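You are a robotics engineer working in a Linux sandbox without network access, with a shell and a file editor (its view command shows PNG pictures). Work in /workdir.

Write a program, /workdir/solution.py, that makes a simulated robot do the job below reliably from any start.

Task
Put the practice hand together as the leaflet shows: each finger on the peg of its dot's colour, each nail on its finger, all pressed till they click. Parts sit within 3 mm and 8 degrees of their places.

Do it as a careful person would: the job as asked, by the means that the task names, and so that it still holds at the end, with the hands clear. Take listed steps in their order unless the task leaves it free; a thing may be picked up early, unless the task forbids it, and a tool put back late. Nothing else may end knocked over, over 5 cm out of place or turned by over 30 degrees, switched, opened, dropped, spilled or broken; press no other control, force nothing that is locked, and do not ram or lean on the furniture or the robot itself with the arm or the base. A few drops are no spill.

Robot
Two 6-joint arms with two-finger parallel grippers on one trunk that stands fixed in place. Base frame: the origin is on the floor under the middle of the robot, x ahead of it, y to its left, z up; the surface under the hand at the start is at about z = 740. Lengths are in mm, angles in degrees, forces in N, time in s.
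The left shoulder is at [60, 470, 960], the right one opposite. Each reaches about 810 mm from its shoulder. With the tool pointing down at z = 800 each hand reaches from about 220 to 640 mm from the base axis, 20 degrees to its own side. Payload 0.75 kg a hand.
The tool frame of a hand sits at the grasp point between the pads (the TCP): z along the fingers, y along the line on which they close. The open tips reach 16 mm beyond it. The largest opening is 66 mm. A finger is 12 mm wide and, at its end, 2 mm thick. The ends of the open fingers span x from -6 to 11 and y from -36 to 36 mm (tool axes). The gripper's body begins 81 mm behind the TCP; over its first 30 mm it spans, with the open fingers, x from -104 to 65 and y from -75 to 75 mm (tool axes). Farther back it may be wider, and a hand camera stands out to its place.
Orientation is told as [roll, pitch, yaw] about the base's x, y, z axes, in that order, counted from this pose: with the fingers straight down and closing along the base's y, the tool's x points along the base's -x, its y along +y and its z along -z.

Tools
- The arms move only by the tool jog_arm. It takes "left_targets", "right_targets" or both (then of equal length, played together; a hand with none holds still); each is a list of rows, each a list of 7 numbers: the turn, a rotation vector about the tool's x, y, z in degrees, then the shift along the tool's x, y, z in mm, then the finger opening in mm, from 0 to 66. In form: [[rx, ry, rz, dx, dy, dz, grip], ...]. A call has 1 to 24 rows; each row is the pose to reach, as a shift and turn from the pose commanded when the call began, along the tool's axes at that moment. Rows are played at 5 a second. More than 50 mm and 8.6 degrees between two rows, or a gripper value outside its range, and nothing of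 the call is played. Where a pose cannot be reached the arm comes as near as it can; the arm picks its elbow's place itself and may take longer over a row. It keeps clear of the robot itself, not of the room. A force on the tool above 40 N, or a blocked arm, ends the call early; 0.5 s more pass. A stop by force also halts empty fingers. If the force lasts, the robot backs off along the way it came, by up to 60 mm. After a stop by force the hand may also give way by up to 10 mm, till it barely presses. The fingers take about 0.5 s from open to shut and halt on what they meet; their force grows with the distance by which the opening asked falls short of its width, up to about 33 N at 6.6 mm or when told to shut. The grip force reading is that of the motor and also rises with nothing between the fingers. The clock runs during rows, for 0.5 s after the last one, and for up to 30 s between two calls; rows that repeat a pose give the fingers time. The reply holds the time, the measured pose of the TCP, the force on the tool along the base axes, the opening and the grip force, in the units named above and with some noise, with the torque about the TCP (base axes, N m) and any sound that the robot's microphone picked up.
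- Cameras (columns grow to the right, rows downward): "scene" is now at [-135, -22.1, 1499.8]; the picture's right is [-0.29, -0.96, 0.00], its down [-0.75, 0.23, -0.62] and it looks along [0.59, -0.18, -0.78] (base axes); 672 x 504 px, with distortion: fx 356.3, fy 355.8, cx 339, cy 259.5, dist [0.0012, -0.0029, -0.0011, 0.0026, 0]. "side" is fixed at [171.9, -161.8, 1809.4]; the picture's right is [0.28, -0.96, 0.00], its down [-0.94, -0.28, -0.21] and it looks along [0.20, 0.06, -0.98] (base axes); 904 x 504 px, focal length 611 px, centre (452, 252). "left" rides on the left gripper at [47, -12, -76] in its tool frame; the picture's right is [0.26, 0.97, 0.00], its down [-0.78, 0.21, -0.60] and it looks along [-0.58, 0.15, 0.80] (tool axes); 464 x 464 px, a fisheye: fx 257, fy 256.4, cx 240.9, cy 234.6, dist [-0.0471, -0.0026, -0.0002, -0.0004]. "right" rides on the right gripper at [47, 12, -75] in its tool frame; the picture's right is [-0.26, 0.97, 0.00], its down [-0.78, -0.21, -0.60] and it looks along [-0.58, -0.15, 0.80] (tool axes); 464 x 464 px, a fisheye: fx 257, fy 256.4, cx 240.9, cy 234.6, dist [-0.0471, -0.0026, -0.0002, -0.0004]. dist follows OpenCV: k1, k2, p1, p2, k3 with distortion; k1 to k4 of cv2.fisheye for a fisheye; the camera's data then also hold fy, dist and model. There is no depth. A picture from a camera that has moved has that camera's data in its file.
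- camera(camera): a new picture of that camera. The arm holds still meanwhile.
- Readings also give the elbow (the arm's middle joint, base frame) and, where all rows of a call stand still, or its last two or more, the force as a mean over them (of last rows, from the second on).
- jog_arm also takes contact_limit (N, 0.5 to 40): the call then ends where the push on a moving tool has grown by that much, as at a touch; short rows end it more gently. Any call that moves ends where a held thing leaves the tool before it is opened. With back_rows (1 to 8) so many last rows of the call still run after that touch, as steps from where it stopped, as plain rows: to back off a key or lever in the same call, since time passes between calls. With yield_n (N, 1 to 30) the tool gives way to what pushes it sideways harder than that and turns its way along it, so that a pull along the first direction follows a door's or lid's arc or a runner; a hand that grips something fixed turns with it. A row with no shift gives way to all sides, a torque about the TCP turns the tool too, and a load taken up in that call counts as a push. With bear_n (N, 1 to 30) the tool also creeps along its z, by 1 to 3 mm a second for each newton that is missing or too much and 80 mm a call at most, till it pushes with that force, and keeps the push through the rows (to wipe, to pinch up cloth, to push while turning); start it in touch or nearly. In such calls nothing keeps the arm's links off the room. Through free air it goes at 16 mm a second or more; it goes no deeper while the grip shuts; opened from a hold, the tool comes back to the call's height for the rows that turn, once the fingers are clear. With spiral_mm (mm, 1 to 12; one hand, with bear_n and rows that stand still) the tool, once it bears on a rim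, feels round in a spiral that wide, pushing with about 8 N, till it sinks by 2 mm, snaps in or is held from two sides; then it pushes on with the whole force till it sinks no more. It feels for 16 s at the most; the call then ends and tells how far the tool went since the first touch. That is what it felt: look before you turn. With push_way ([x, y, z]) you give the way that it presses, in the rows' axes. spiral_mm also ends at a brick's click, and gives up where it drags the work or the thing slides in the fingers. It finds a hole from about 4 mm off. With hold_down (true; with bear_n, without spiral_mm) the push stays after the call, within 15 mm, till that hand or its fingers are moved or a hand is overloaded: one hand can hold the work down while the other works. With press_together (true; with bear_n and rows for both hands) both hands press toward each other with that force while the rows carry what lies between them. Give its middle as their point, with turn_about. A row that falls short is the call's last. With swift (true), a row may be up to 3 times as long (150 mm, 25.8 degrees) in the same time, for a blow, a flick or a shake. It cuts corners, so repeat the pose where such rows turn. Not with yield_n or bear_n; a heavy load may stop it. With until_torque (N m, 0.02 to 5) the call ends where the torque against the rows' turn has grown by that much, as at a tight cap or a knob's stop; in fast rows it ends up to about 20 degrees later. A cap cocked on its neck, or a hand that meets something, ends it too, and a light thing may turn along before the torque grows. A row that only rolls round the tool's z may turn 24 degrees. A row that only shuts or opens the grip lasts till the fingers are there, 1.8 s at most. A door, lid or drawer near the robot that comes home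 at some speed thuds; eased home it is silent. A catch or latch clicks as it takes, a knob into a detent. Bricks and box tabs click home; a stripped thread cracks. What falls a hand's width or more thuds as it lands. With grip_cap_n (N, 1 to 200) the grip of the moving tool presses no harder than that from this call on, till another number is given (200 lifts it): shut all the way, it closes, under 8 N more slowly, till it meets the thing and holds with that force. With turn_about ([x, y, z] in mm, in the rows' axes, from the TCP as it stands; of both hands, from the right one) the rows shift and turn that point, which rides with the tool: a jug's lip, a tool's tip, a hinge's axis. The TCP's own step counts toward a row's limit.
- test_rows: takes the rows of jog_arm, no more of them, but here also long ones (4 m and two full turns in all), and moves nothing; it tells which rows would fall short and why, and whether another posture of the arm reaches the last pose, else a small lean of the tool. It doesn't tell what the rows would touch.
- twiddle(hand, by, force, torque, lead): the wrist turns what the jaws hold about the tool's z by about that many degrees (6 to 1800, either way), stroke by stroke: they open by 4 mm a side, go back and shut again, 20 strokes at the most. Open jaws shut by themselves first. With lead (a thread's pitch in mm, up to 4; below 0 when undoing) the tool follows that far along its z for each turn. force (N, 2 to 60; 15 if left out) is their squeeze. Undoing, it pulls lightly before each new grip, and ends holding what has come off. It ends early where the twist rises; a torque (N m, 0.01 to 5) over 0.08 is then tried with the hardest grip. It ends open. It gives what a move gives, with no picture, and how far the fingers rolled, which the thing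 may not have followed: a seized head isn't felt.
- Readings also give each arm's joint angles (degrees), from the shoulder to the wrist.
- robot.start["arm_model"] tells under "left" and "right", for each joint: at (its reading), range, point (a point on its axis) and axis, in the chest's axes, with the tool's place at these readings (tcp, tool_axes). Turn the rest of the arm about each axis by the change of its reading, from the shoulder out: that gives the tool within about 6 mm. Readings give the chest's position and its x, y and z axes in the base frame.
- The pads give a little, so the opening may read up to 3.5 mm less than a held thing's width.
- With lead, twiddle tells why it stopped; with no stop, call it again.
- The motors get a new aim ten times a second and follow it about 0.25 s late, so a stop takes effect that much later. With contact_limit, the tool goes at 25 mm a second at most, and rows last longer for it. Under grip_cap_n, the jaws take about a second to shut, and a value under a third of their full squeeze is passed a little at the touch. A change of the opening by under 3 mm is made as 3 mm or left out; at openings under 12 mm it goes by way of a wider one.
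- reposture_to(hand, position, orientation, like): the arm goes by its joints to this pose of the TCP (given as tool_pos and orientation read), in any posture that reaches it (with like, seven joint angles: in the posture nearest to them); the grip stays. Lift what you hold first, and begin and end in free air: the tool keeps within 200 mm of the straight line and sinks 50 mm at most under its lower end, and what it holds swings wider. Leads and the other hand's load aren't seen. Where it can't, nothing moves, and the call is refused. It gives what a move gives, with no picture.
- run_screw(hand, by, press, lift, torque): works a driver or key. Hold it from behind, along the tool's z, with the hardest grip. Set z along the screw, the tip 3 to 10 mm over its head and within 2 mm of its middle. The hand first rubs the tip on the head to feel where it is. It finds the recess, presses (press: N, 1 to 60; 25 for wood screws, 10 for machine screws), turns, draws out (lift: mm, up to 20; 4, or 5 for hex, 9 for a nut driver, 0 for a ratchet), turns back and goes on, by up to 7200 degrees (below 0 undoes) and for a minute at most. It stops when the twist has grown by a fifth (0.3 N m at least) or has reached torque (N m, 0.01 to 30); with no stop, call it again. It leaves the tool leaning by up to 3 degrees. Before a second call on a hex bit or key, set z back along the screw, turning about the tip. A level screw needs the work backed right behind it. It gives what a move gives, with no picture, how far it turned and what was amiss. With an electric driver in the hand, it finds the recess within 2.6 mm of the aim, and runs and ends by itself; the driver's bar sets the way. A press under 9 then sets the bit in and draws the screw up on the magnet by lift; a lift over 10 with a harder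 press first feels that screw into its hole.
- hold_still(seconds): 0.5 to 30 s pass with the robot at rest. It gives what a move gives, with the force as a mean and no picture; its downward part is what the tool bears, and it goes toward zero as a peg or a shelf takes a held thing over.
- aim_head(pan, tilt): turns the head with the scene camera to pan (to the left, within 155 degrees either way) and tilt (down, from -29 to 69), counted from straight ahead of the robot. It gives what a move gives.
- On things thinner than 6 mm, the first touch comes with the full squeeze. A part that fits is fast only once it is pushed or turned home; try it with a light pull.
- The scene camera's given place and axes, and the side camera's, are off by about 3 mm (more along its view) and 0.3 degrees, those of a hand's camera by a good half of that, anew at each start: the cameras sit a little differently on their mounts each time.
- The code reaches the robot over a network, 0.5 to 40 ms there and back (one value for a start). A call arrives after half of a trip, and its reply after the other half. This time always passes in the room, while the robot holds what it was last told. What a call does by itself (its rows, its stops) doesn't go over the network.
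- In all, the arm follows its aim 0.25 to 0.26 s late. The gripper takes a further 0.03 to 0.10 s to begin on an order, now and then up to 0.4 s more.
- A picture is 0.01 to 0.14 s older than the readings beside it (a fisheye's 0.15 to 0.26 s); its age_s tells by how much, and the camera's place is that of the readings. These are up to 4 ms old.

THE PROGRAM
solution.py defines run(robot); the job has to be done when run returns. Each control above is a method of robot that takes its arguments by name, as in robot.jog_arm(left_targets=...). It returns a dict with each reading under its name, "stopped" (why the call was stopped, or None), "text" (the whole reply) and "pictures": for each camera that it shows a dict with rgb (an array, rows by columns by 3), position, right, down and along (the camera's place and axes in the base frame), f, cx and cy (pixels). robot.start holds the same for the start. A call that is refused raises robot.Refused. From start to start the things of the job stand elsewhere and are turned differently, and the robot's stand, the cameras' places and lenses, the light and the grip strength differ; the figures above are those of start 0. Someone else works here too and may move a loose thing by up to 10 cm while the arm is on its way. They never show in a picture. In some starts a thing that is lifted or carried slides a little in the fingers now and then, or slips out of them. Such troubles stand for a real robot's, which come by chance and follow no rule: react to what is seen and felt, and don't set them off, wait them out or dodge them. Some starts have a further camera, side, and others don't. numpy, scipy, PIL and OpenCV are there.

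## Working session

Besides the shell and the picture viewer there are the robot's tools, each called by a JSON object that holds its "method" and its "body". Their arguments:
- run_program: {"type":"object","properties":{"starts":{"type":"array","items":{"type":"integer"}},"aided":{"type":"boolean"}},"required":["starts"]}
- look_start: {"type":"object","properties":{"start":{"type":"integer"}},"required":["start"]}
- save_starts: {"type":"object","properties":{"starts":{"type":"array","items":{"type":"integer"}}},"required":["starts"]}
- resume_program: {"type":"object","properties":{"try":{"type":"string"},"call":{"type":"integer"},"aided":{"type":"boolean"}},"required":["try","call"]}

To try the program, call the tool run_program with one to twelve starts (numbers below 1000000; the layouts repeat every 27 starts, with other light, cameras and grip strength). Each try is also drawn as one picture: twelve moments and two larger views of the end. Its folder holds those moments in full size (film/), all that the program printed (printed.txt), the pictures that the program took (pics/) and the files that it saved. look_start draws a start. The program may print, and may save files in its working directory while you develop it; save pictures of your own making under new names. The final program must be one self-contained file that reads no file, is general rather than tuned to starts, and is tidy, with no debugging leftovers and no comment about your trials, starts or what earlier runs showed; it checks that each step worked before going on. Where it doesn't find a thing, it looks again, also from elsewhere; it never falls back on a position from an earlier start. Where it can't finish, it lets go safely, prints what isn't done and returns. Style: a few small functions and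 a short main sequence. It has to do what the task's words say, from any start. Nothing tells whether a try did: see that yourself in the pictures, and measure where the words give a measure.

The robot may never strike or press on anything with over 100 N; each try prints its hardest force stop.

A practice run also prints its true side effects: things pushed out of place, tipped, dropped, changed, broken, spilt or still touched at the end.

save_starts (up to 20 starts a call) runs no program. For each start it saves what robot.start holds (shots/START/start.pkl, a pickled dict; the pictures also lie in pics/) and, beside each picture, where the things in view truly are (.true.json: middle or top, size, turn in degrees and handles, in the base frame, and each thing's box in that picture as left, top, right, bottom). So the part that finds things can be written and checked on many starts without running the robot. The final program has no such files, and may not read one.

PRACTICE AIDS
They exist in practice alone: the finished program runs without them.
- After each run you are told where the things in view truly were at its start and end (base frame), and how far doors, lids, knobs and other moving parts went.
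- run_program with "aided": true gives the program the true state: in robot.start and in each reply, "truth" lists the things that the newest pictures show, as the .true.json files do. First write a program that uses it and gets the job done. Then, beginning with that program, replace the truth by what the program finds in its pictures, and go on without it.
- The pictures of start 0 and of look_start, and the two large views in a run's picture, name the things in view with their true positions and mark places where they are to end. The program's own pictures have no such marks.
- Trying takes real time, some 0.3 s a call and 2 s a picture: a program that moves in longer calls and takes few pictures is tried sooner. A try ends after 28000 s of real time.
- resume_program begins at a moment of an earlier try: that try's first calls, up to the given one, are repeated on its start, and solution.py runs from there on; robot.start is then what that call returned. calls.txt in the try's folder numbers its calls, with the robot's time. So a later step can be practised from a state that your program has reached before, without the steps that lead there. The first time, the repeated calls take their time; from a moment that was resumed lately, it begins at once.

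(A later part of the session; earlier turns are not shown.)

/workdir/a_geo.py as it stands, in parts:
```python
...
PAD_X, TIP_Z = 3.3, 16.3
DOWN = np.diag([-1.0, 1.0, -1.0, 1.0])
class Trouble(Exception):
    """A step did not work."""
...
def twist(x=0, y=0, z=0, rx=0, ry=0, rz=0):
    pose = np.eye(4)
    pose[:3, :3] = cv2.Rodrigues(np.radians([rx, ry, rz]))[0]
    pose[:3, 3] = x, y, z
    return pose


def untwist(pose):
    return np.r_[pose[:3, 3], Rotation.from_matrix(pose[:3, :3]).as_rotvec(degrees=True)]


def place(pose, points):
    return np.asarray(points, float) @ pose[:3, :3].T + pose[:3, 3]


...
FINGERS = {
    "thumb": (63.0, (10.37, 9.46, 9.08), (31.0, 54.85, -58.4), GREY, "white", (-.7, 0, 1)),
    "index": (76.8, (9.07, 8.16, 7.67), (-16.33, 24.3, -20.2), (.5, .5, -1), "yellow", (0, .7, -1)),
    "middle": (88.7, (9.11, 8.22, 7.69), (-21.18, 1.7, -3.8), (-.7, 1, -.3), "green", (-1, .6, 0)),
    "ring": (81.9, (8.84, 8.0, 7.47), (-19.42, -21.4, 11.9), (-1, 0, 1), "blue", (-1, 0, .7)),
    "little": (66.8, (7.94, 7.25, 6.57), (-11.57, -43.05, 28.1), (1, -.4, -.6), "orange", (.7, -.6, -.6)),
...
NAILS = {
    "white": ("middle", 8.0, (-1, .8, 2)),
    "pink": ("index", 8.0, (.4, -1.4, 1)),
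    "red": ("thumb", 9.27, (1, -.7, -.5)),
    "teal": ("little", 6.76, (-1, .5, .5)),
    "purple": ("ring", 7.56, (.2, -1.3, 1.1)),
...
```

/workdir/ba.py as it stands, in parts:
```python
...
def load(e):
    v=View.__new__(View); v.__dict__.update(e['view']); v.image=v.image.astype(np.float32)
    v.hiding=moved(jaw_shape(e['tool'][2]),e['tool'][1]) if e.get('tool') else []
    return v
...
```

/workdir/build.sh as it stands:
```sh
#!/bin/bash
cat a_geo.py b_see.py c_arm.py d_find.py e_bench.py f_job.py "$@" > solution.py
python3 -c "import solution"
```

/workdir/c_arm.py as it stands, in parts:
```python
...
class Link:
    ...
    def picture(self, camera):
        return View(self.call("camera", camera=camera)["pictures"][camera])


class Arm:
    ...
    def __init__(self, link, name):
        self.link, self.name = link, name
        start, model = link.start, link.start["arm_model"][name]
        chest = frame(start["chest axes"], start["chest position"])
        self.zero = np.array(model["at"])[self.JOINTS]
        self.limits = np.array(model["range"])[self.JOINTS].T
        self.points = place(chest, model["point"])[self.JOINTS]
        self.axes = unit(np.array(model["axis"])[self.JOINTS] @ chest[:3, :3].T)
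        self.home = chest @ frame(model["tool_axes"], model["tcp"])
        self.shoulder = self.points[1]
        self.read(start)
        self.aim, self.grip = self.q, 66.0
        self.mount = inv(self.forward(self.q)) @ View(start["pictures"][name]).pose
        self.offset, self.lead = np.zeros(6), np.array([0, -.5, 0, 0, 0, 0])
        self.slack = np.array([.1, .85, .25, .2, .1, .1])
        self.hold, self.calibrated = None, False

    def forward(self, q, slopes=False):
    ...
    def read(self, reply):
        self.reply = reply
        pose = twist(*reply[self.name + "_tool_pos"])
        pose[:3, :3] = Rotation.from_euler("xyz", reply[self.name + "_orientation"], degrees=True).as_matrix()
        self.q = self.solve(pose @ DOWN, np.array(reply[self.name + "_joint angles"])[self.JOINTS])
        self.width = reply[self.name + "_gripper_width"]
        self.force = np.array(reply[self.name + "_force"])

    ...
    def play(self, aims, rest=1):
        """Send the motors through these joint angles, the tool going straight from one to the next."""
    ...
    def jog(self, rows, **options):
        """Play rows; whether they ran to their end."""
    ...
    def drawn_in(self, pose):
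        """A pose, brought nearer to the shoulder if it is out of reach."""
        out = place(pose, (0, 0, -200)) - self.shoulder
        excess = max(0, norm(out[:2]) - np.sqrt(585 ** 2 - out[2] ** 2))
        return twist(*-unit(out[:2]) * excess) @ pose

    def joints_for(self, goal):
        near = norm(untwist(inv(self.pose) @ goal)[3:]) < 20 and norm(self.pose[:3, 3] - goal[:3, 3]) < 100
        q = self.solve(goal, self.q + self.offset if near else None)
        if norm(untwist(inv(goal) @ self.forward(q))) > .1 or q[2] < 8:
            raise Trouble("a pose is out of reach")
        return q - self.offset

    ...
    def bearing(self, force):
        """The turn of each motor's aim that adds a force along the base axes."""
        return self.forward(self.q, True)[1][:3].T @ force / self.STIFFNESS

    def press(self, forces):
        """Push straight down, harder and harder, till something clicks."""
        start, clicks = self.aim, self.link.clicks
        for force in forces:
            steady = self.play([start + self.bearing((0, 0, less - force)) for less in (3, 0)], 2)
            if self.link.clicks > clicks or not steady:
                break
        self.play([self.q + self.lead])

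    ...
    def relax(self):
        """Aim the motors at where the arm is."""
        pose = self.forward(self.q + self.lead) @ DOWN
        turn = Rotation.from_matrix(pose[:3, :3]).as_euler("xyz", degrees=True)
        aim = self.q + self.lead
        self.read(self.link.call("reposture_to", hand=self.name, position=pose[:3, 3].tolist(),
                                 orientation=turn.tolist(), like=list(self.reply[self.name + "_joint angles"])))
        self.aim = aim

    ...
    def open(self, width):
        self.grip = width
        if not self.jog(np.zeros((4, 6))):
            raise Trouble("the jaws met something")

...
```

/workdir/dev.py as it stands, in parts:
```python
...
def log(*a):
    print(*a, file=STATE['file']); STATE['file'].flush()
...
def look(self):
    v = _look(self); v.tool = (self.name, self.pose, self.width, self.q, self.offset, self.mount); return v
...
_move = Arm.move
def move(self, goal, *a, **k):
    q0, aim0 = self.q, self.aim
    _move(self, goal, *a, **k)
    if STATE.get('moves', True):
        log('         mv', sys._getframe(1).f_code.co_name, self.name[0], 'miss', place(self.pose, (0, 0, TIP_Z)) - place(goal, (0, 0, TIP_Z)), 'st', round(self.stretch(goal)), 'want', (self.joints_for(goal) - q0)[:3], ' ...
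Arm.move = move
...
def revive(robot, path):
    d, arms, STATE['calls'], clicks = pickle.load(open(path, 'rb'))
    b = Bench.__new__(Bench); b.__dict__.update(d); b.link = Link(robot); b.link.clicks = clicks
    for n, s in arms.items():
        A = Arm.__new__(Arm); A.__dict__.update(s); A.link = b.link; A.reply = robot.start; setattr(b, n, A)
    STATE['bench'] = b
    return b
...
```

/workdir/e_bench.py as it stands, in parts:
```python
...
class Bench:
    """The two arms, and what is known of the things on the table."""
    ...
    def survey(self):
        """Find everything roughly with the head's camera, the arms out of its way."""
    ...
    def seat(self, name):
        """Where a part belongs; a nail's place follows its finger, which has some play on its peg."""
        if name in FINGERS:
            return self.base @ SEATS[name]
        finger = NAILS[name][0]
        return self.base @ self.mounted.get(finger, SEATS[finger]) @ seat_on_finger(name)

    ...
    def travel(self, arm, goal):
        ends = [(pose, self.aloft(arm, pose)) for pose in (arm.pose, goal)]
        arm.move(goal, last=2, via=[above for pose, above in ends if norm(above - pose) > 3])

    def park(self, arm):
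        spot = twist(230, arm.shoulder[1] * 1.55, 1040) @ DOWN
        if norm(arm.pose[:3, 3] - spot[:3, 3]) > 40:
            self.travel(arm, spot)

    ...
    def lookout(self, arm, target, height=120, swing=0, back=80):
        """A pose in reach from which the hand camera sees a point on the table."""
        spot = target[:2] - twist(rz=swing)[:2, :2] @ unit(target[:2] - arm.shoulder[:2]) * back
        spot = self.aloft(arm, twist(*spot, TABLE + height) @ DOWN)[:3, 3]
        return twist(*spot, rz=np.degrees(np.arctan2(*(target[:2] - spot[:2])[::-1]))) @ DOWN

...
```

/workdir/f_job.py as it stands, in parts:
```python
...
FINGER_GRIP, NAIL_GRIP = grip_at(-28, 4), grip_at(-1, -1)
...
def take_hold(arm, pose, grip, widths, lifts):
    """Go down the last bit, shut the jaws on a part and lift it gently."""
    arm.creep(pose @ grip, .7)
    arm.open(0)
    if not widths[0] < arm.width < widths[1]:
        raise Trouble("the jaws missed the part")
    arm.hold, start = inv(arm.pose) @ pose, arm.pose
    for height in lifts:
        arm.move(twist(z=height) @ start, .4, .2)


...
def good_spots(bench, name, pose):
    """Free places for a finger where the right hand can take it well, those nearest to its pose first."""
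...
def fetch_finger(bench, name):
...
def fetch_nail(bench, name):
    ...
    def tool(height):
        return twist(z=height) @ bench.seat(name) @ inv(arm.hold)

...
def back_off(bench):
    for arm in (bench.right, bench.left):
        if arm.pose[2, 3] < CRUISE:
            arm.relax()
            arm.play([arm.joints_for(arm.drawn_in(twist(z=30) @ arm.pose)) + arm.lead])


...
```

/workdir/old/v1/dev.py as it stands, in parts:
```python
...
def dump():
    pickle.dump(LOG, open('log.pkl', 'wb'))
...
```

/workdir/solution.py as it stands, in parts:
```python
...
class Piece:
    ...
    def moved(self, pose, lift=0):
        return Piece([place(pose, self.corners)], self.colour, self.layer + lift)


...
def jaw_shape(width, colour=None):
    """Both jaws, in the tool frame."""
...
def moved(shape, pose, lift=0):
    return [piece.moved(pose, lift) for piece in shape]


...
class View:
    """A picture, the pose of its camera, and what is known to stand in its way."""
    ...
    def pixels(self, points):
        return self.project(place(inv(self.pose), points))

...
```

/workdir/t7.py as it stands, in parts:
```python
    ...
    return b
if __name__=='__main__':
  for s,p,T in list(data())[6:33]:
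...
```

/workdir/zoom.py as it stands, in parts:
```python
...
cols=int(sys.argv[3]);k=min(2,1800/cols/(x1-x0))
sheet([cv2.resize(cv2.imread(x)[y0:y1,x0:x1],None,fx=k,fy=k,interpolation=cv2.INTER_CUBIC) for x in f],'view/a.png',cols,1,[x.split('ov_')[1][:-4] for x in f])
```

```bash
cd /workdir && mkdir -p old/v4 && cp a_geo.py b_see.py c_arm.py d_find.py e_bench.py f_job.py dev.py old/v4/ && python3 - <<'EOF'
import re
s = open('c_arm.py').read()
s = s.replace('''        self.offset, self.lead = np.zeros(6), np.array([0, -.5, 0, 0, 0, 0])
        self.slack = np.array([.1, .85, .25, .2, .1, .1])
        self.hold, self.calibrated = None, False
''','''        self.offset, self.trim, self.slack = np.zeros(6), np.zeros(6), np.array([.13, .1, .03, .13, .2, .13])
        self.hold, self.calibrated = None, False
        self.relax()
''')
old = s[s.index('    def move(self, goal'):s.index('    def press(self')]
new = '''    def bearing(self, q, force):
        """The turn of each motor's aim that adds an upward force at the tool."""
        return self.forward(q, True)[1][2] * force / self.STIFFNESS

    def lead(self, q, way=0):
        """How far the motors have to aim beyond the joints to bear the arm, and to move each joint a given way."""
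        sag = self.bearing(q, 10.6) * (1, 1, 1, .3, .3, .3)
        return sag + self.trim + way * (self.slack + .62 * np.abs(sag))

    def move(self, goal, pace=99.0, last=1.0, via=(), touching=False):
        """Go straight to a pose, taking up the joints' slack first; pace and last step in degrees a row."""
        stations = [self.q] + [self.joints_for(pose) for pose in via]
        start, q = stations[-1], self.joints_for(goal)
        way = np.clip((q - start) / .1, -1, 1)
        aims = [station + self.lead(station) for station in stations[1:] for _ in range(2)]
        aims += list(np.linspace(aims[-1] if via else self.aim, start + self.lead(start, way), 4 if pace < 2 else 2)[1:])
        total = left = np.abs(q - start).max() + 1e-6
        while left > 0:
            left = max(0, left - min(pace, max(last, .45 * left)))
            station = q - (q - start) * left / total
            aims.append(station + self.lead(station, way))
        if not self.play(aims):
            raise Trouble("the %s arm met something" % self.name)
        short = np.clip(q - self.q, -.5, .5) * (np.abs(q - start) > .1) * (last < 1 and not touching)
        self.trim = np.clip(self.trim + .3 * short, -1, 1)
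        self.slack = np.clip(self.slack + .2 * way * short, -.2, .5)

    def creep(self, goal, within=.5):
        """Move slowly, again and again, till the jaws' tips are where they should be; how far off they stay."""
        for left in range(7, -1, -1):
            miss = norm((place(self.pose, (0, 0, TIP_Z)) - place(goal, (0, 0, TIP_Z))) * (1, 1, .6))
            if not left or miss < within * (1 + (left < 4)) and norm(untwist(inv(goal) @ self.pose)[3:]) < 1:
                return miss
            self.move(goal, .6, .12)

'''
s = s.replace(old, new)
s = s.replace("start + self.bearing((0, 0, less - force))", "start + self.bearing(self.q, less - force)")
s = s.replace("self.play([self.q + self.lead])", "self.play([self.q + self.lead(self.q)])")
s = s.replace('''        pose = self.forward(self.q + self.lead) @ DOWN
        turn = Rotation.from_matrix(pose[:3, :3]).as_euler("xyz", degrees=True)
        aim = self.q + self.lead
''','''        aim = self.q + self.lead(self.q)
        pose = self.forward(aim) @ DOWN
        turn = Rotation.from_matrix(pose[:3, :3]).as_euler("xyz", degrees=True)
''')
open('c_arm.py','w').write(s)
s = open('f_job.py').read()
s = s.replace('''            arm.play([arm.joints_for(arm.drawn_in(twist(z=30) @ arm.pose)) + arm.lead])''','''            arm.play([arm.joints_for(arm.drawn_in(twist(z=30) @ arm.pose)) + arm.lead(arm.q)])''')
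s = s.replace('''    arm.creep(pose @ grip, .7)
''','''    if arm.creep(pose @ grip, .7) > 2.5:
        raise Trouble("the jaws do not get round the part")
''')
open('f_job.py','w').write(s)
s = open('dev.py').read()
s = s.replace("'lead', self.lead[:3], 'slack', self.slack[:3])", "'trim', self.trim, 'slack', self.slack)")
s = s.replace("'want', (self.joints_for(goal) - q0)[:3], 'short', (self.joints_for(goal) - self.q), 'aim-q', (self.aim - self.q)[:3], ", "'want', (self.joints_for(goal) - q0)[:3], 'short', (self.joints_for(goal) - self.q), ")
s = s.replace("A.reply = robot.start; setattr(b, n, A)", "A.reply = robot.start; setattr(b, n, A)\n        if 'lead' in s: del A.lead; A.trim, A.slack = np.zeros(6), np.array([.13, .1, .03, .13, .2, .13]); A.hold = None; A.read(robot.start); A.relax()")
open('dev.py','w').write(s)
EOF
grep -n "\.lead" *.py | grep -E "^(c_arm|e_bench|f_job|dev)" 
cat > z4.py <<'EOF'
def truth_of(name):
    return next((t for t in STATE.get('truth', []) if name in t['name']), None)
def main(robot):
    bench = Bench(robot); bench.survey(); arm = bench.right
    rng = np.random.default_rng(int(robot.start['right_tool_pos'][0] * 10))
    shots = []
    spots = good_spots(bench, 'thumb', twist(330, -60))
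    used = []
    for name in NAILS:
        try:
            fetch_nail(bench, name)
            spot = next(s for s in spots if all(norm(s[:2, 3] - u) > 55 for u in used))
            used.append(spot[:2, 3])
            h = rng.choice([25, 45, 65])
            bench.travel(arm, spot @ twist(z=h) @ NAIL_GRIP)
            arm.hold = None
            arm.grip = arm.width + 3
            arm.jog([[0, 0, 0, rng.normal() * 8, rng.normal() * 8, 0]])
            arm.relax()
            bench.mounted[name] = twist(z=-500)
            arm.grip = 66
            bench.travel(arm, bench.lookout(arm, spot[:3, 3]))
            v = arm.look(); t = truth_of(name)
            log('DROP', name, h, spot[:2, 3], t)
            shots.append((name, v, t))
            if t:
                arm.grip = 40
                bench.travel(arm, bench.lookout(arm, np.array(t['centre']), 55, 0, 15))
                shots.append((name, arm.look(), truth_of(name)))
        except Trouble:
            back_off(bench)
    bench.park(arm)
    shots.append(('scene', bench.link.picture('scene'), STATE['truth']))
    pickle.dump(([(n, v.__dict__ | dict(hiding=[]), t) for n, v, t in shots], bench.base, bench.holder), open('shots.pkl', 'wb'))
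EOF
./build.sh dev.py z4.py
```

```text
c_arm.py:155:        aims = [station + self.lead(station) for station in stations[1:] for _ in range(2)]
c_arm.py:156:        aims += list(np.linspace(aims[-1] if via else self.aim, start + self.lead(start, way), 4 if pace < 2 else 2)[1:])
c_arm.py:161:            aims.append(station + self.lead(station, way))
c_arm.py:183:        self.play([self.q + self.lead(self.q)])
c_arm.py:192:        aim = self.q + self.lead(self.q)
dev.py:92:        if 'lead' in s: del A.lead; A.trim, A.slack = np.zeros(6), np.array([.13, .1, .03, .13, .2, .13]); A.hold = None; A.read(robot.start); A.relax()
f_job.py:288:            arm.play([arm.joints_for(arm.drawn_in(twist(z=30) @ arm.pose)) + arm.lead(arm.q)])
```

{"method": "run_program", "body": {"starts": [1000,1002,1004,1006], "aided": true}}

```text
start 1000: the program ran to its end; ended at 215 s after 122 calls; force stops 0; side effects: none; picture: runs/035_start1000/film.png
truly, at the start (base frame, mm): practice thumb middle [248.0, 152.0, 748.0], turned -140.0 degrees; red false nail middle [415.0, -537.0, 768.0], turned 4.0 degrees; practice index finger middle [509.0, -42.0, 748.0], turned 111.0 degrees; pink false nail middle [346.0, -441.0, 768.0], turned -34.0 degrees; practice middle finger middle [377.0, 195.0, 748.0], turned -28.0 degrees; white false nail middle [392.0, -506.0, 768.0], turned -50.0 degrees; practice ring finger middle [527.0, 46.0, 748.0], turned 56.0 degrees; purple false nail middle [438.0, -570.0, 768.0], turned -66.0 degrees; practice little finger middle [408.0, -17.0, 748.0], turned 29.0 degrees; teal false nail middle [368.0, -472.0, 768.0], turned -82.0 degrees; practice hand base middle [370.0, -250.0, 766.0], turned -90.0 degrees
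truly, at the end (base frame, mm): practice thumb middle [248.0, 152.0, 748.0], turned -140.0 degrees; red false nail middle [287.0, -3.0, 745.0], turned -150.0 degrees; practice index finger middle [509.0, -42.0, 748.0], turned 111.0 degrees; pink false nail middle [364.0, -60.0, 744.0], turned -72.0 degrees; practice middle finger middle [377.0, 195.0, 748.0], turned -28.0 degrees; white false nail middle [280.0, -69.0, 744.0], turned -95.0 degrees; practice ring finger middle [527.0, 46.0, 748.0], turned 56.0 degrees; purple false nail middle [275.0, 23.0, 745.0], turned 175.0 degrees; practice little finger middle [408.0, -17.0, 748.0], turned 29.0 degrees; teal false nail middle [249.0, -47.0, 745.0], turned 73.0 degrees; nail holder middle [396.0, -502.0, 755.0], turned -54.0 degrees

start 1002: the program ran to its end; ended at 207 s after 119 calls; force stops 0; side effects: none; picture: runs/035_start1002/film.png
truly, at the start (base frame, mm): practice thumb middle [520.0, -171.0, 748.0], turned -174.0 degrees; red false nail middle [495.0, -725.0, 768.0], turned -27.0 degrees; practice index finger middle [579.0, 145.0, 748.0], turned 145.0 degrees; pink false nail middle [484.0, -607.0, 768.0], turned -65.0 degrees; practice middle finger middle [356.0, 58.0, 748.0], turned -153.0 degrees; white false nail middle [491.0, -687.0, 768.0], turned -81.0 degrees; practice ring finger middle [403.0, -65.0, 748.0], turned 79.0 degrees; purple false nail middle [498.0, -765.0, 768.0], turned -97.0 degrees; practice little finger middle [559.0, -51.0, 748.0], turned 120.0 degrees; teal false nail middle [488.0, -646.0, 768.0], turned -113.0 degrees; practice hand base middle [470.0, -350.0, 766.0], turned -90.0 degrees
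truly, at the end (base frame, mm): practice thumb middle [520.0, -171.0, 748.0], turned -174.0 degrees; red false nail middle [284.0, 0.0, 745.0], turned -148.0 degrees; practice index finger middle [579.0, 145.0, 748.0], turned 145.0 degrees; pink false nail middle [282.0, -118.0, 745.0], turned -107.0 degrees; practice middle finger middle [356.0, 58.0, 748.0], turned -153.0 degrees; white false nail middle [292.0, -72.0, 745.0], turned 117.0 degrees; practice ring finger middle [403.0, -65.0, 748.0], turned 79.0 degrees; purple false nail middle [289.0, -24.0, 745.0], turned 153.0 degrees; practice little finger middle [559.0, -51.0, 748.0], turned 120.0 degrees; teal false nail middle [323.0, -162.0, 745.0], turned -5.0 degrees; nail holder middle [498.0, -685.0, 755.0], turned -85.0 degrees

start 1004: the program ran to its end; ended at 191 s after 108 calls; force stops 0; side effects: none; picture: runs/035_start1004/film.png
truly, at the start (base frame, mm): practice thumb middle [621.0, -66.0, 748.0], turned -143.0 degrees; red false nail middle [474.0, -668.0, 768.0], turned -23.0 degrees; practice index finger middle [337.0, 158.0, 748.0], turned 89.0 degrees; pink false nail middle [454.0, -551.0, 768.0], turned -61.0 degrees; practice middle finger middle [516.0, -98.0, 748.0], turned 58.0 degrees; white false nail middle [466.0, -630.0, 768.0], turned -77.0 degrees; practice ring finger middle [378.0, 27.0, 748.0], turned -77.0 degrees; purple false nail middle [479.0, -708.0, 768.0], turned -93.0 degrees; practice little finger middle [295.0, -124.0, 748.0], turned 64.0 degrees; teal false nail middle [460.0, -590.0, 768.0], turned -109.0 degrees; practice hand base middle [470.0, -300.0, 766.0], turned -90.0 degrees; practice hand leaflet middle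 [798.0, -380.0, 873.0], turned -86.0 degrees; nail holder middle [472.0, -629.0, 755.0], turned -81.0 degrees
truly, at the end (base frame, mm): practice thumb middle [621.0, -66.0, 748.0], turned -143.0 degrees; red false nail middle [255.0, 1.0, 745.0], turned -148.0 degrees; practice index finger middle [337.0, 158.0, 748.0], turned 89.0 degrees; pink false nail middle [365.0, -62.0, 744.0], turned -75.0 degrees; practice middle finger middle [516.0, -98.0, 748.0], turned 58.0 degrees; white false nail middle [294.0, -37.0, 744.0], turned 20.0 degrees; practice ring finger middle [378.0, 27.0, 748.0], turned -77.0 degrees; purple false nail middle [393.0, -374.0, 759.0], turned 56.0 degrees; practice little finger middle [295.0, -124.0, 748.0], turned 64.0 degrees; teal false nail middle [366.0, -87.0, 744.0], turned -176.0 degrees; nail holder middle [473.0, -629.0, 755.0], turned -81.0 degrees

start 1006: the program crashed; ended at 180 s after 105 calls; force stops 0; side effects: trainer ring nail is still touched; picture: runs/035_start1006/film.png
truly, at the start (base frame, mm): practice thumb middle [324.0, -13.0, 748.0], turned -26.0 degrees; red false nail middle [521.0, -546.0, 768.0], turned -1.0 degrees; practice index finger middle [300.0, 192.0, 748.0], turned 42.0 degrees; pink false nail middle [460.0, -444.0, 768.0], turned -39.0 degrees; practice middle finger middle [407.0, -12.0, 748.0], turned -7.0 degrees; white false nail middle [500.0, -512.0, 768.0], turned -55.0 degrees; practice ring finger middle [561.0, 158.0, 748.0], turned 49.0 degrees; purple false nail middle [541.0, -580.0, 768.0], turned -71.0 degrees; practice little finger middle [478.0, 271.0, 748.0], turned 152.0 degrees; teal false nail middle [480.0, -477.0, 768.0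], turned -87.0 degrees; practice hand base middle [470.0, -200.0, 766.0], turned -90.0 degrees
truly, at the end (base frame, mm): practice thumb middle [324.0, -13.0, 748.0], turned -26.0 degrees; red false nail middle [266.0, 38.0, 745.0], turned 135.0 degrees; practice index finger middle [300.0, 192.0, 748.0], turned 42.0 degrees; pink false nail middle [276.0, -123.0, 745.0], turned -51.0 degrees; practice middle finger middle [407.0, -12.0, 748.0], turned -7.0 degrees; white false nail middle [253.0, -75.0, 745.0], turned -94.0 degrees; practice ring finger middle [561.0, 158.0, 748.0], turned 49.0 degrees; purple false nail middle [545.0, -582.0, 786.0], turned -72.0 degrees; practice little finger middle [478.0, 271.0, 748.0], turned 152.0 degrees; teal false nail middle [279.0, -192.0, 745.0], turned -148.0 degrees; nail holder middle [507.0, -510.0, 755.0], turned -59.0 degrees; practice hand leaflet middle [752.0, -314.0, 873.0], turned -83.0 degrees; practice hand base middle [470.0, -200.0, 766.0], turned -90.0 degrees
Traceback (most recent call last):
  File "solution.py", line 1255, in run
    (main if 'main' in globals() else _run)(robot)
    ~~~~~~~~~~~~~~~~~~~~~~~~~~~~~~~~~~~~~~~^^^^^^^
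  File "solution.py", line 1271, in main
    spot = next(s for s in spots if all(norm(s[:2, 3] - u) > 55 for u in used))
StopIteration
```

```bash
cd /workdir && grep -h -E "DROP|TROUBLE|width" runs/035_*/log.txt | cut -c1-330; grep -h "mv " runs/035_start1002/log.txt | cut -c1-200 | head -30
```

```text
   width 15.0 off [-0.25 -0.22 -0.42  0.13  0.18  0.17]
DROP white 25 [320. -60.] {'name': 'white false nail', 'centre': [276.0, -63.0, 744.0], 'size': [17.0, 28.0, 11.0], 'yaw': -87.0, 'tilt': 22, 'foot_top_z': [733.0, 755.0]}
   width 15.0 off [-0.66 -0.26  0.39  0.14 -0.22 -0.09]
DROP pink 25 [380. -60.] {'name': 'pink false nail', 'centre': [364.0, -60.0, 744.0], 'size': [19.0, 28.0, 11.0], 'yaw': -72.0, 'tilt': 22, 'foot_top_z': [733.0, 755.0]}
   width 17.7 off [ 0.64  0.5   1.16 -0.1   0.13  0.06]
DROP red 45 [320.   0.] {'name': 'red false nail', 'centre': [287.0, -3.0, 745.0], 'size': [27.0, 24.0, 11.0], 'yaw': -150.0, 'tilt': 180, 'foot_top_z': [740.0, 751.0]}
   width 12.9 off [-0.3   0.52 -0.15 -0.21 -0.08 -0.48]
DROP teal 25 [260. -60.] {'name': 'teal false nail', 'centre': [249.0, -47.0, 745.0], 'size': [20.0, 27.0, 11.0], 'yaw': 73.0, 'tilt': 48, 'foot_top_z': [730.0, 760.0]}
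   width 14.3 off [-0.21 -0.51 -0.55 -0.12  0.07  0.16]
DROP purple 65 [260.   0.] {'name': 'purple false nail', 'centre': [275.0, 23.0, 745.0], 'size': [17.0, 29.0, 11.0], 'yaw': 175.0, 'tilt': 180, 'foot_top_z': [740.0, 751.0]}
   width 14.7 off [-0.27  0.01 -0.89  0.04 -0.04  0.06]
DROP white 65 [320. -60.] {'name': 'white false nail', 'centre': [292.0, -72.0, 745.0], 'size': [17.0, 28.0, 11.0], 'yaw': 117.0, 'tilt': 44, 'foot_top_z': [734.0, 755.0]}
   width 14.7 off [ 1.16  0.32  0.03 -0.16  0.35 -0.14]
DROP pink 45 [ 320. -120.] {'name': 'pink false nail', 'centre': [282.0, -118.0, 745.0], 'size': [19.0, 28.0, 11.0], 'yaw': -107.0, 'tilt': 180, 'foot_top_z': [740.0, 751.0]}
   width 17.8 off [ 0.51  0.22  0.63  0.06 -0.04 -0.14]
DROP red 65 [320.   0.] {'name': 'red false nail', 'centre': [284.0, 0.0, 745.0], 'size': [27.0, 24.0, 11.0], 'yaw': -148.0, 'tilt': 180, 'foot_top_z': [740.0, 751.0]}
   width 12.8 off [ 1.32 -1.09  0.43  0.43  0.26  0.15]
DROP teal 65 [ 380. -120.] {'name': 'teal false nail', 'centre': [323.0, -162.0, 745.0], 'size': [20.0, 27.0, 11.0], 'yaw': -5.0, 'tilt': 180, 'foot_top_z': [740.0, 751.0]}
   width 14.3 off [-0.23 -0.69 -0.05  0.16 -0.04 -0.11]
DROP purple 45 [260. -60.] {'name': 'purple false nail', 'centre': [289.0, -24.0, 745.0], 'size': [17.0, 29.0, 11.0], 'yaw': 153.0, 'tilt': 180, 'foot_top_z': [740.0, 751.0]}
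   width 14.7 off [-0.22 -0.19  0.5  -0.   -0.11 -0.23]
DROP white 65 [320. -60.] {'name': 'white false nail', 'centre': [294.0, -37.0, 744.0], 'size': [17.0, 28.0, 11.0], 'yaw': 20.0, 'tilt': 44, 'foot_top_z': [734.0, 755.0]}
   width 14.7 off [ 0.44 -0.08  0.03  0.    0.01 -0.12]
DROP pink 25 [380. -60.] {'name': 'pink false nail', 'centre': [365.0, -62.0, 744.0], 'size': [19.0, 28.0, 11.0], 'yaw': -75.0, 'tilt': 44, 'foot_top_z': [731.0, 758.0]}
   width 17.8 off [-0.2   0.1   0.08  0.03 -0.21 -0.13]
DROP red 65 [290.   0.] {'name': 'red false nail', 'centre': [255.0, 1.0, 745.0], 'size': [27.0, 24.0, 11.0], 'yaw': -148.0, 'tilt': 180, 'foot_top_z': [740.0, 751.0]}
   width 12.8 off [-0.18 -0.01  0.28 -0.04 -0.1  -0.34]
DROP teal 25 [ 380. -120.] {'name': 'teal false nail', 'centre': [366.0, -87.0, 744.0], 'size': [20.0, 27.0, 11.0], 'yaw': -176.0, 'tilt': 22, 'foot_top_z': [733.0, 756.0]}
   width 14.3 off [ 0.29  0.09  0.15 -0.06  0.09  0.04]
TROUBLE the part slipped out of the jaws call 105
   width 14.8 off [ 0.33 -0.42 -0.57  0.24 -0.03  0.15]
DROP white 45 [290. -60.] {'name': 'white false nail', 'centre': [253.0, -75.0, 745.0], 'size': [17.0, 28.0, 11.0], 'yaw': -94.0, 'tilt': 180, 'foot_top_z': [740.0, 751.0]}
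   width 14.8 off [-0.39  0.56 -0.05 -0.12 -0.04  0.19]
DROP pink 25 [ 290. -120.] {'name': 'pink false nail', 'centre': [276.0, -123.0, 745.0], 'size': [19.0, 28.0, 11.0], 'yaw': -51.0, 'tilt': 44, 'foot_top_z': [731.0, 758.0]}
   width 17.9 off [ 1.15 -0.02  0.96  0.    0.16 -0.31]
DROP red 65 [290.  30.] {'name': 'red false nail', 'centre': [266.0, 38.0, 745.0], 'size': [27.0, 24.0, 11.0], 'yaw': 135.0, 'tilt': 36, 'foot_top_z': [731.0, 759.0]}
   width 12.9 off [-0.02 -0.39 -0.57  0.27 -0.14  0.2 ]
DROP teal 25 [ 290. -180.] {'name': 'teal false nail', 'centre': [279.0, -192.0, 745.0], 'size': [20.0, 27.0, 11.0], 'yaw': -148.0, 'tilt': 48, 'foot_top_z': [730.0, 760.0]}
   width 14.4 off [-0.76  1.1  -0.81 -0.35 -0.13 -0.19]
         mv travel l miss [0.81 0.44 1.4 ] st 417 want [-110.19  -33.44   33.  ] short [ 0.04  0.2   0.06 -0.17  0.21  0.25] trim [0. 0. 0. 0. 0. 0.] slack [0.13 0.1  0.03 0.13 0.2  0.13]
         mv travel r miss [0.53 0.57 1.2 ] st 417 want [-98.51 -21.24  23.96] short [-0.2   0.27 -0.05  0.08  0.08 -0.1 ] trim [0. 0. 0. 0. 0. 0.] slack [0.13 0.1  0.03 0.13 0.2  0.13]
         mv travel r miss [-0.26  1.36  1.2 ] st 382 want [77.26 21.38  8.77] short [-0.24  0.14  0.06  0.06 -0.12 -0.48] trim [0. 0. 0. 0. 0. 0.] slack [0.13 0.1  0.03 0.13 0.2  0.13]
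         mv travel r miss [ 0.86  0.29 -0.07] st 368 want [-7.05  4.02  3.77] short [-0.08  0.04 -0.08  0.15  0.37 -0.36] trim [0. 0. 0. 0. 0. 0.] slack [0.13 0.1  0.03 0.13 0.2  0.13]
         mv travel r miss [ 0.58 -0.44 -0.43] st 423 want [ 11.53   8.33 -13.99] short [ 0.15 -0.11  0.1  -0.16 -0.01  0.18] trim [0. 0. 0. 0. 0. 0.] slack [0.13 0.1  0.03 0.13 0.2  0.13]
         mv travel r miss [-0.29 -0.09 -0.47] st 408 want [-7.26 -1.78  4.07] short [-0.09 -0.05 -0.03  0.16  0.02 -0.24] trim [0. 0. 0. 0. 0. 0.] slack [0.13 0.1  0.03 0.13 0.2  0.13]
         mv travel r miss [-4.15  0.2  -3.23] st 491 want [-44.94  13.9  -23.71] short [ 0.25 -0.11 -0.5  -0.13 -0.08 -0.04] trim [0. 0. 0. 0. 0. 0.] slack [0.13 0.1  0.03 0.13 0.2  0.13]
         mv fetch_nail r miss [-0.58 -1.26 -1.15] st 485 want [0.37 0.29 1.5 ] short [ 0.14 -0.13 -0.02  0.07  0.14  0.2 ] trim [ 0.04 -0.04 -0.01  0.02  0.04  0.06] slack [0.16 0.07 0.03 0.12 0.17 0.
         mv fetch_nail r miss [-0.08 -0.62  0.94] st 484 want [0.15 1.25 0.26] short [ 0.03  0.15 -0.08  0.11  0.06  0.  ] trim [ 0.05  0.01 -0.03  0.02  0.06  0.06] slack [0.16 0.1  0.01 0.12 0.16 0.
         mv creep r miss [-0.19 -0.17 -0.49] st 483 want [0.01 1.15 0.12] short [-0.   -0.04 -0.03  0.09  0.07  0.01] trim [ 0.05 -0.01 -0.04  0.05  0.08  0.06] slack [0.16 0.1  0.   0.13 0.14 0.17]
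         mv take_hold r miss [-0.13 -0.   -0.78] st 484 want [-0.   -0.44 -0.07] short [-0.02 -0.12  0.05  0.06 -0.01  0.05] trim [ 0.05 -0.04 -0.04  0.05  0.08  0.06] slack [0.16 0.12 0.   0.13 0.14 
         mv take_hold r miss [ 1.13 -0.62  0.69] st 484 want [-0.02 -0.66 -0.05] short [-0.01 -0.05  0.26  0.03 -0.07  0.08] trim [ 0.05 -0.06 -0.04  0.05  0.06  0.06] slack [0.16 0.13 0.   0.13 0.13 
         mv take_hold r miss [-1.47  1.21 -0.92] st 484 want [-0.01 -0.8   0.09] short [-0.01 -0.05 -0.12 -0.11 -0.25 -0.13] trim [ 0.05 -0.07 -0.04  0.05 -0.02  0.06] slack [0.16 0.14 0.   0.13 0.08 
         mv travel r miss [-3.13 -2.14 -3.35] st 491 want [84.26 -1.43 -2.06] short [-0.27 -0.13 -0.5   0.24  0.02 -0.22] trim [ 0.05 -0.07 -0.04  0.05 -0.02  0.06] slack [0.16 0.14 0.   0.13 0.08 0.1
         mv travel r miss [0.79 1.98 1.38] st 418 want [  1.   -17.19  19.58] short [-0.11 -0.03  0.37  0.13 -0.08 -0.06] trim [ 0.05 -0.07 -0.04  0.05 -0.02  0.06] slack [0.16 0.14 0.   0.13 0.08 0.1
         mv travel r miss [-0.89  0.03  1.01] st 451 want [ 2.03  9.88 -8.53] short [-0.06  0.21 -0.14 -0.11 -0.01  0.09] trim [ 0.05 -0.07 -0.04  0.05 -0.02  0.06] slack [0.16 0.14 0.   0.13 0.08 0.1
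         mv travel r miss [ 2.12 -0.74  1.32] st 487 want [-86.67   6.73 -10.9 ] short [-0.02 -0.06  0.39 -0.03 -0.03  0.07] trim [ 0.05 -0.07 -0.04  0.05 -0.02  0.06] slack [0.16 0.14 0.   0.13 0.08 
         mv fetch_nail r miss [1.29 0.25 1.02] st 448 want [ 8.69 -4.62 11.86] short [-0.1   0.11  0.04  0.04  0.15 -0.21] trim [ 0.02 -0.04 -0.03  0.05  0.03 -0.  ] slack [0.14 0.12 0.01 0.13 0.05 0.
         mv fetch_nail r miss [-1.29  0.02 -0.77] st 447 want [0.01 1.58 0.21] short [ 0.02 -0.04 -0.1   0.07 -0.09  0.02] trim [ 0.02 -0.05 -0.06  0.05 -0.    0.  ] slack [ 0.14  0.11 -0.01  0.13  0.
         mv creep r miss [-0.92  0.15 -0.46] st 447 want [0.01 1.02 0.12] short [ 0.02 -0.13  0.13  0.01 -0.38  0.08] trim [ 0.02 -0.09 -0.02  0.05 -0.11  0.  ] slack [0.14 0.08 0.02 0.13 0.14 0.13]
         mv creep r miss [0.17 0.02 0.1 ] st 447 want [ 0.02 -0.13  0.13] short [ 0.   -0.04  0.11 -0.04 -0.13  0.2 ] trim [ 0.02 -0.1   0.01  0.05 -0.15  0.  ] slack [0.14 0.09 0.04 0.13 0.17 0.13]
         mv take_hold r miss [ 0.53 -0.38 -0.21] st 447 want [-0.   -0.48 -0.07] short [ 0.05 -0.07  0.07 -0.06  0.08  0.09] trim [ 0.02 -0.12  0.01  0.05 -0.13  0.  ] slack [0.14 0.11 0.04 0.13 0.19 
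         mv take_hold r miss [ 1.43 -0.4   1.06] st 447 want [ 0.05 -0.66 -0.02] short [ 0.03  0.13  0.01 -0.1   0.27  0.1 ] trim [ 0.02 -0.08  0.01  0.05 -0.05  0.  ] slack [0.14 0.08 0.04 0.13 0.24 
         mv take_hold r miss [0.44 0.04 2.12] st 448 want [ 0.03 -0.68 -0.16] short [ 0.    0.23  0.07 -0.07 -0.22  0.05] trim [ 0.02 -0.01  0.04  0.03 -0.11  0.  ] slack [0.14 0.03 0.02 0.15 0.2  0.1
         mv travel r miss [-2.52  1.14  0.33] st 439 want [71.17 -0.86  2.38] short [-0.3   0.33 -0.54 -0.14  0.59 -0.16] trim [ 0.02 -0.01  0.04  0.03 -0.11  0.  ] slack [0.14 0.03 0.02 0.15 0.2  0.1
         mv travel r miss [1.64 0.29 1.12] st 370 want [ -0.12 -18.71  16.47] short [ 0.12  0.21 -0.05  0.13  0.3   0.26] trim [ 0.02 -0.01  0.04  0.03 -0.11  0.  ] slack [0.14 0.03 0.02 0.15 0.2  0.1
         mv travel r miss [ 0.75  0.67 -0.49] st 407 want [ 4.49 11.1  -9.09] short [ 0.08 -0.   -0.12 -0.09  0.48 -0.11] trim [ 0.02 -0.01  0.04  0.03 -0.11  0.  ] slack [0.14 0.03 0.02 0.15 0.2  0.1
         mv travel r miss [ 1.33 -1.88  0.47] st 487 want [-84.45  13.26 -22.9 ] short [ 0.12 -0.02  0.14  0.01  0.33  0.02] trim [ 0.02 -0.01  0.04  0.03 -0.11  0.  ] slack [0.14 0.03 0.02 0.15 0.2  
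         mv fetch_nail r miss [ 1.98 -0.72  0.15] st 508 want [-3.82  5.21 -6.77] short [ 0.02  0.04 -0.06 -0.17  0.61  0.16] trim [0.03 0.   0.02 0.03 0.04 0.05] slack [0.14 0.04 0.04 0.15 0.3  0.09]
         mv fetch_nail r miss [ 0.77 -0.76 -0.5 ] st 507 want [0.01 1.33 0.31] short [-0.   -0.15  0.18  0.09  0.1  -0.05] trim [ 0.03 -0.04  0.07  0.05  0.07  0.05] slack [0.14 0.01 0.07 0.13 0.27 0.
```

```bash
cd /workdir && sed -i 's/self.trim + .3 \* short/self.trim + .2 * short/; s/self.slack + .2 \* way \* short/self.slack + .15 * way * short/' c_arm.py && cat > shots.py <<'EOF'
import pickle, glob, numpy as np, cv2
from solution import *
def shots(run):
    L, base, holder = pickle.load(open(run + '/shots.pkl', 'rb'))
    out = []
    for n, d, t in L:
        v = View.__new__(View); v.__dict__.update(d)
        if 'tool' in d: v.hiding = moved(jaw_shape(d['tool'][2]), d['tool'][1])
        out.append((n, v, t))
    return out, base, holder
def crop(v, point, r=45, s=4, marks=()):
    u = v.pixels(np.array([point], float))[0].round().astype(int)
    im = cv2.copyMakeBorder(np.clip(v.image, 0, 255).astype(np.uint8)[..., ::-1], 400, 400, 400, 400, cv2.BORDER_CONSTANT)
    im = cv2.resize(im[u[1] + 400 - r:u[1] + 400 + r, u[0] + 400 - r:u[0] + 400 + r], None, fx=s, fy=s, interpolation=cv2.INTER_CUBIC)
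    for m in marks:
        cv2.circle(im, tuple(int(x) for x in ((m - u + r + .5) * s - .5) * 16), 12, (0, 255, 255), -1, cv2.LINE_AA, 4)
    return np.ascontiguousarray(im[::-1, ::-1]) if v.fisheye else im
def sheet(ims, cols, path='view/a.png'):
    ims = ims + [np.zeros_like(ims[0])] * (-len(ims) % cols)
    cv2.imwrite(path, np.vstack([np.hstack(ims[i:i + cols]) for i in range(0, len(ims), cols)]))
if __name__ == '__main__':
    ims = []
    for run in sorted(glob.glob('runs/035_*'))[:3]:
        S = shots(run)[0]
        for n, v, t in S[1:-1:2]:
            im = crop(v, t['centre'], 45, 3); cv2.putText(im, '%s %d' % (n, t['tilt']), (3, 15), 0, .5, (0, 0, 0)); ims.append(im)
    sheet(ims, 5)
EOF
python3 shots.py
```

```text
(no output)
```

View /workdir/view/a.png

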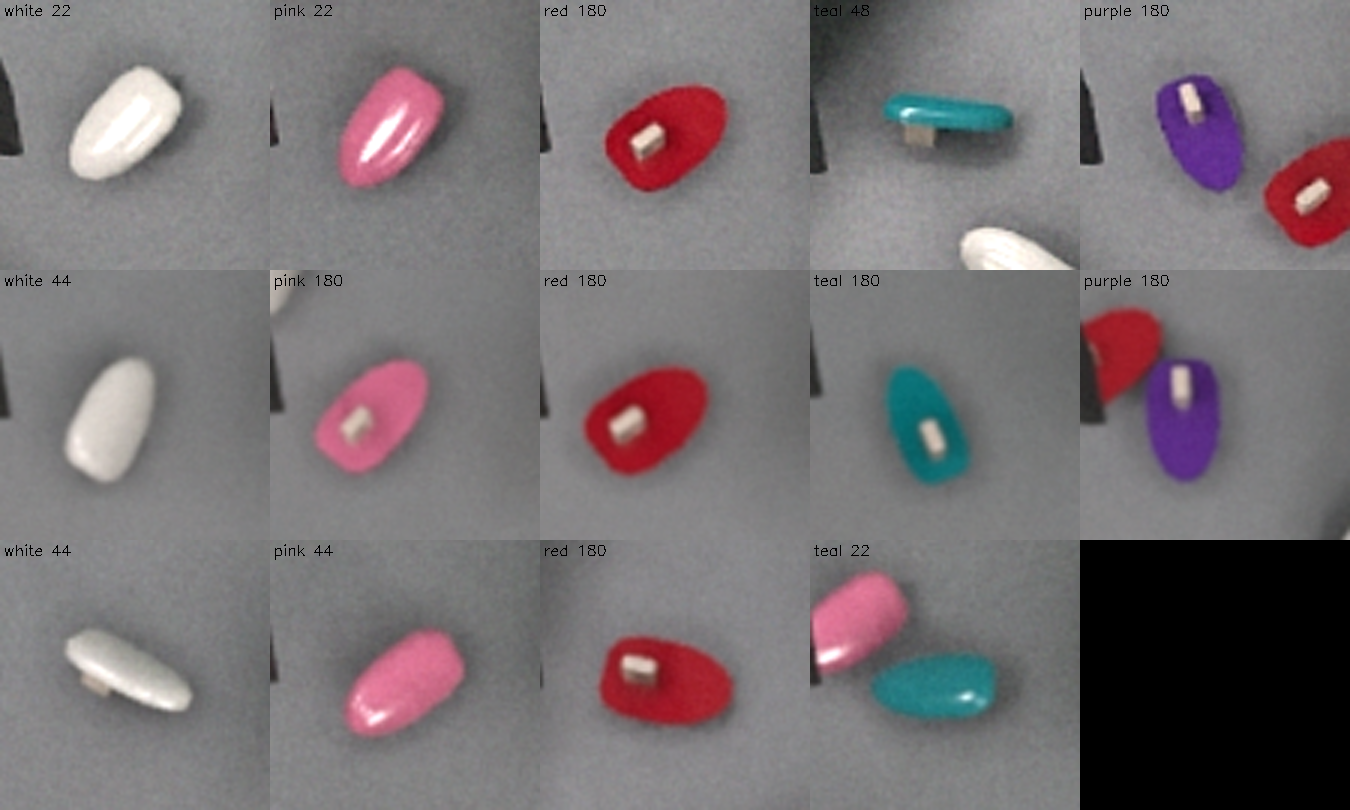

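```bash
cd /workdir && cat > z5.py <<'EOF'
def truth_of(name):
    return next((t for t in STATE.get('truth', []) if name in t['name'] and 'nail' not in t['name']), None)
def main(robot):
    bench = Bench(robot); bench.survey(); arm = bench.right
    rng = np.random.default_rng(int(robot.start['right_tool_pos'][0] * 10))
    shots = []
    for name in FINGERS:
        try:
            bench.survey()
            fetch_finger(bench, name)
            goal = bench.seat(name) @ FINGER_GRIP
            f = rng.choice([.3, .6, .85, 1])
            goal[:3, 3] = arm.pose[:3, 3] * (1 - f) + goal[:3, 3] * f + np.r_[rng.normal(size=2) * 8, 0]
            goal[2, 3] = rng.choice([810, 825])
            goal = arm.drawn_in(goal @ twist(rz=rng.normal() * 15, ry=rng.normal() * 6))
            bench.travel(arm, goal)
            arm.hold = None
            arm.grip = arm.width + 4
            arm.jog([[rng.normal() * 3, 0, 0, rng.normal() * 12, rng.normal() * 20, 0]])
            arm.relax()
            arm.grip = 66
            bench.travel(arm, bench.lookout(arm, goal[:3, 3]))
            v = arm.look(); t = truth_of(name)
            log('DROP', name, f, goal[:3, 3], t)
            shots.append((name, v, t))
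            if t:
                bench.travel(arm, bench.lookout(arm, np.array(t['centre']), 85, 40, 35))
                shots.append((name, arm.look(), truth_of(name)))
        except Trouble:
            back_off(bench)
    bench.park(arm)
    shots.append(('scene', bench.link.picture('scene'), STATE['truth']))
    pickle.dump(([(n, v.__dict__ | dict(hiding=[]), t) for n, v, t in shots], bench.base, bench.holder), open('shots.pkl', 'wb'))
EOF
./build.sh dev.py z5.py
```

```text
(no output)
```

{"method": "run_program", "body": {"starts": [1000,1002,1004,1006], "aided": true}}

```text
start 1000: the program ran to its end; ended at 372 s after 190 calls; force stops 0; side effects: none; picture: runs/036_start1000/film.png
truly, at the start (base frame, mm): practice thumb middle [248.0, 152.0, 748.0], turned -140.0 degrees; red false nail middle [415.0, -537.0, 768.0], turned 4.0 degrees; practice index finger middle [509.0, -42.0, 748.0], turned 111.0 degrees; pink false nail middle [346.0, -441.0, 768.0], turned -34.0 degrees; practice middle finger middle [377.0, 195.0, 748.0], turned -28.0 degrees; white false nail middle [392.0, -506.0, 768.0], turned -50.0 degrees; practice ring finger middle [527.0, 46.0, 748.0], turned 56.0 degrees; purple false nail middle [438.0, -570.0, 768.0], turned -66.0 degrees; practice little finger middle [408.0, -17.0, 748.0], turned 29.0 degrees; teal false nail middle [368.0, -472.0, 768.0], turned -82.0 degrees; practice hand base middle [370.0, -250.0, 766.0], turned -90.0 degrees
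truly, at the end (base frame, mm): practice thumb middle [185.0, 83.0, 748.0], turned -147.0 degrees; red false nail middle [415.0, -537.0, 768.0], turned 4.0 degrees; practice index finger middle [381.0, -95.0, 748.0], turned -92.0 degrees; pink false nail middle [346.0, -441.0, 768.0], turned -34.0 degrees; practice middle finger middle [285.0, -206.0, 762.0], turned -99.0 degrees; white false nail middle [392.0, -506.0, 768.0], turned -50.0 degrees; practice ring finger middle [328.0, -236.0, 771.0], turned -75.0 degrees; purple false nail middle [438.0, -570.0, 768.0], turned -66.0 degrees; practice little finger middle [359.0, -106.0, 755.0], turned -150.0 degrees; teal false nail middle [368.0, -472.0, 768.0], turned -82.0 degrees; nail holder middle [396.0, -502.0, 755.0], turned -54.0 degrees

start 1002: the program ran to its end; ended at 458 s after 240 calls; force stops 0; side effects: none; picture: runs/036_start1002/film.png
truly, at the start (base frame, mm): practice thumb middle [520.0, -171.0, 748.0], turned -174.0 degrees; red false nail middle [495.0, -725.0, 768.0], turned -27.0 degrees; practice index finger middle [579.0, 145.0, 748.0], turned 145.0 degrees; pink false nail middle [484.0, -607.0, 768.0], turned -65.0 degrees; practice middle finger middle [356.0, 58.0, 748.0], turned -153.0 degrees; white false nail middle [491.0, -687.0, 768.0], turned -81.0 degrees; practice ring finger middle [403.0, -65.0, 748.0], turned 79.0 degrees; purple false nail middle [498.0, -765.0, 768.0], turned -97.0 degrees; practice little finger middle [559.0, -51.0, 748.0], turned 120.0 degrees; teal false nail middle [488.0, -646.0, 768.0], turned -113.0 degrees; practice hand base middle [470.0, -350.0, 766.0], turned -90.0 degrees
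truly, at the end (base frame, mm): practice thumb middle [466.0, -285.0, 765.0], turned -79.0 degrees; red false nail middle [495.0, -725.0, 768.0], turned -27.0 degrees; practice index finger middle [410.0, -274.0, 762.0], turned -60.0 degrees; pink false nail middle [484.0, -607.0, 768.0], turned -65.0 degrees; practice middle finger middle [346.0, -94.0, 748.0], turned -86.0 degrees; white false nail middle [491.0, -687.0, 768.0], turned -81.0 degrees; practice ring finger middle [413.0, -386.0, 766.0], turned -104.0 degrees; purple false nail middle [498.0, -765.0, 768.0], turned -97.0 degrees; practice little finger middle [475.0, -200.0, 748.0], turned -87.0 degrees; teal false nail middle [488.0, -646.0, 768.0], turned -113.0 degrees; nail holder middle [496.0, -686.0, 755.0], turned -85.0 degrees

start 1004: the program ran to its end; ended at 384 s after 200 calls; force stops 0; side effects: none; picture: runs/036_start1004/film.png
truly, at the start (base frame, mm): practice thumb middle [621.0, -66.0, 748.0], turned -143.0 degrees; red false nail middle [474.0, -668.0, 768.0], turned -23.0 degrees; practice index finger middle [337.0, 158.0, 748.0], turned 89.0 degrees; pink false nail middle [454.0, -551.0, 768.0], turned -61.0 degrees; practice middle finger middle [516.0, -98.0, 748.0], turned 58.0 degrees; white false nail middle [466.0, -630.0, 768.0], turned -77.0 degrees; practice ring finger middle [378.0, 27.0, 748.0], turned -77.0 degrees; purple false nail middle [479.0, -708.0, 768.0], turned -93.0 degrees; practice little finger middle [295.0, -124.0, 748.0], turned 64.0 degrees; teal false nail middle [460.0, -590.0, 768.0], turned -109.0 degrees; practice hand base middle [470.0, -300.0, 766.0], turned -90.0 degrees; practice hand leaflet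 middle [798.0, -380.0, 873.0], turned -86.0 degrees; nail holder middle [472.0, -629.0, 755.0], turned -81.0 degrees
truly, at the end (base frame, mm): practice thumb middle [487.0, -209.0, 766.0], turned -73.0 degrees; red false nail middle [474.0, -668.0, 768.0], turned -23.0 degrees; practice index finger middle [428.0, -239.0, 763.0], turned -23.0 degrees; pink false nail middle [454.0, -551.0, 768.0], turned -61.0 degrees; practice middle finger middle [491.0, -158.0, 748.0], turned -81.0 degrees; white false nail middle [466.0, -630.0, 768.0], turned -77.0 degrees; practice ring finger middle [374.0, -210.0, 762.0], turned -95.0 degrees; purple false nail middle [479.0, -708.0, 768.0], turned -93.0 degrees; practice little finger middle [368.0, -274.0, 762.0], turned -61.0 degrees; teal false nail middle [460.0, -590.0, 768.0], turned -109.0 degrees; nail holder middle [472.0, -629.0, 755.0], turned -81.0 degrees

start 1006: the program ran to its end; ended at 454 s after 234 calls; force stops 0; side effects: none; picture: runs/036_start1006/film.png
truly, at the start (base frame, mm): practice thumb middle [324.0, -13.0, 748.0], turned -26.0 degrees; red false nail middle [521.0, -546.0, 768.0], turned -1.0 degrees; practice index finger middle [300.0, 192.0, 748.0], turned 42.0 degrees; pink false nail middle [460.0, -444.0, 768.0], turned -39.0 degrees; practice middle finger middle [407.0, -12.0, 748.0], turned -7.0 degrees; white false nail middle [500.0, -512.0, 768.0], turned -55.0 degrees; practice ring finger middle [561.0, 158.0, 748.0], turned 49.0 degrees; purple false nail middle [541.0, -580.0, 768.0], turned -71.0 degrees; practice little finger middle [478.0, 271.0, 748.0], turned 152.0 degrees; teal false nail middle [480.0, -477.0, 768.0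], turned -87.0 degrees; practice hand base middle [470.0, -200.0, 766.0], turned -90.0 degrees
truly, at the end (base frame, mm): practice thumb middle [490.0, -91.0, 762.0], turned -88.0 degrees; red false nail middle [521.0, -546.0, 768.0], turned -1.0 degrees; practice index finger middle [362.0, -61.0, 748.0], turned -78.0 degrees; pink false nail middle [460.0, -444.0, 768.0], turned -39.0 degrees; practice middle finger middle [409.0, -10.0, 748.0], turned -7.0 degrees; white false nail middle [500.0, -512.0, 768.0], turned -55.0 degrees; practice ring finger middle [379.0, -191.0, 762.0], turned -96.0 degrees; purple false nail middle [541.0, -580.0, 768.0], turned -71.0 degrees; practice little finger middle [397.0, -152.0, 762.0], turned -98.0 degrees; teal false nail middle [480.0, -477.0, 768.0], turned -87.0 degrees
```

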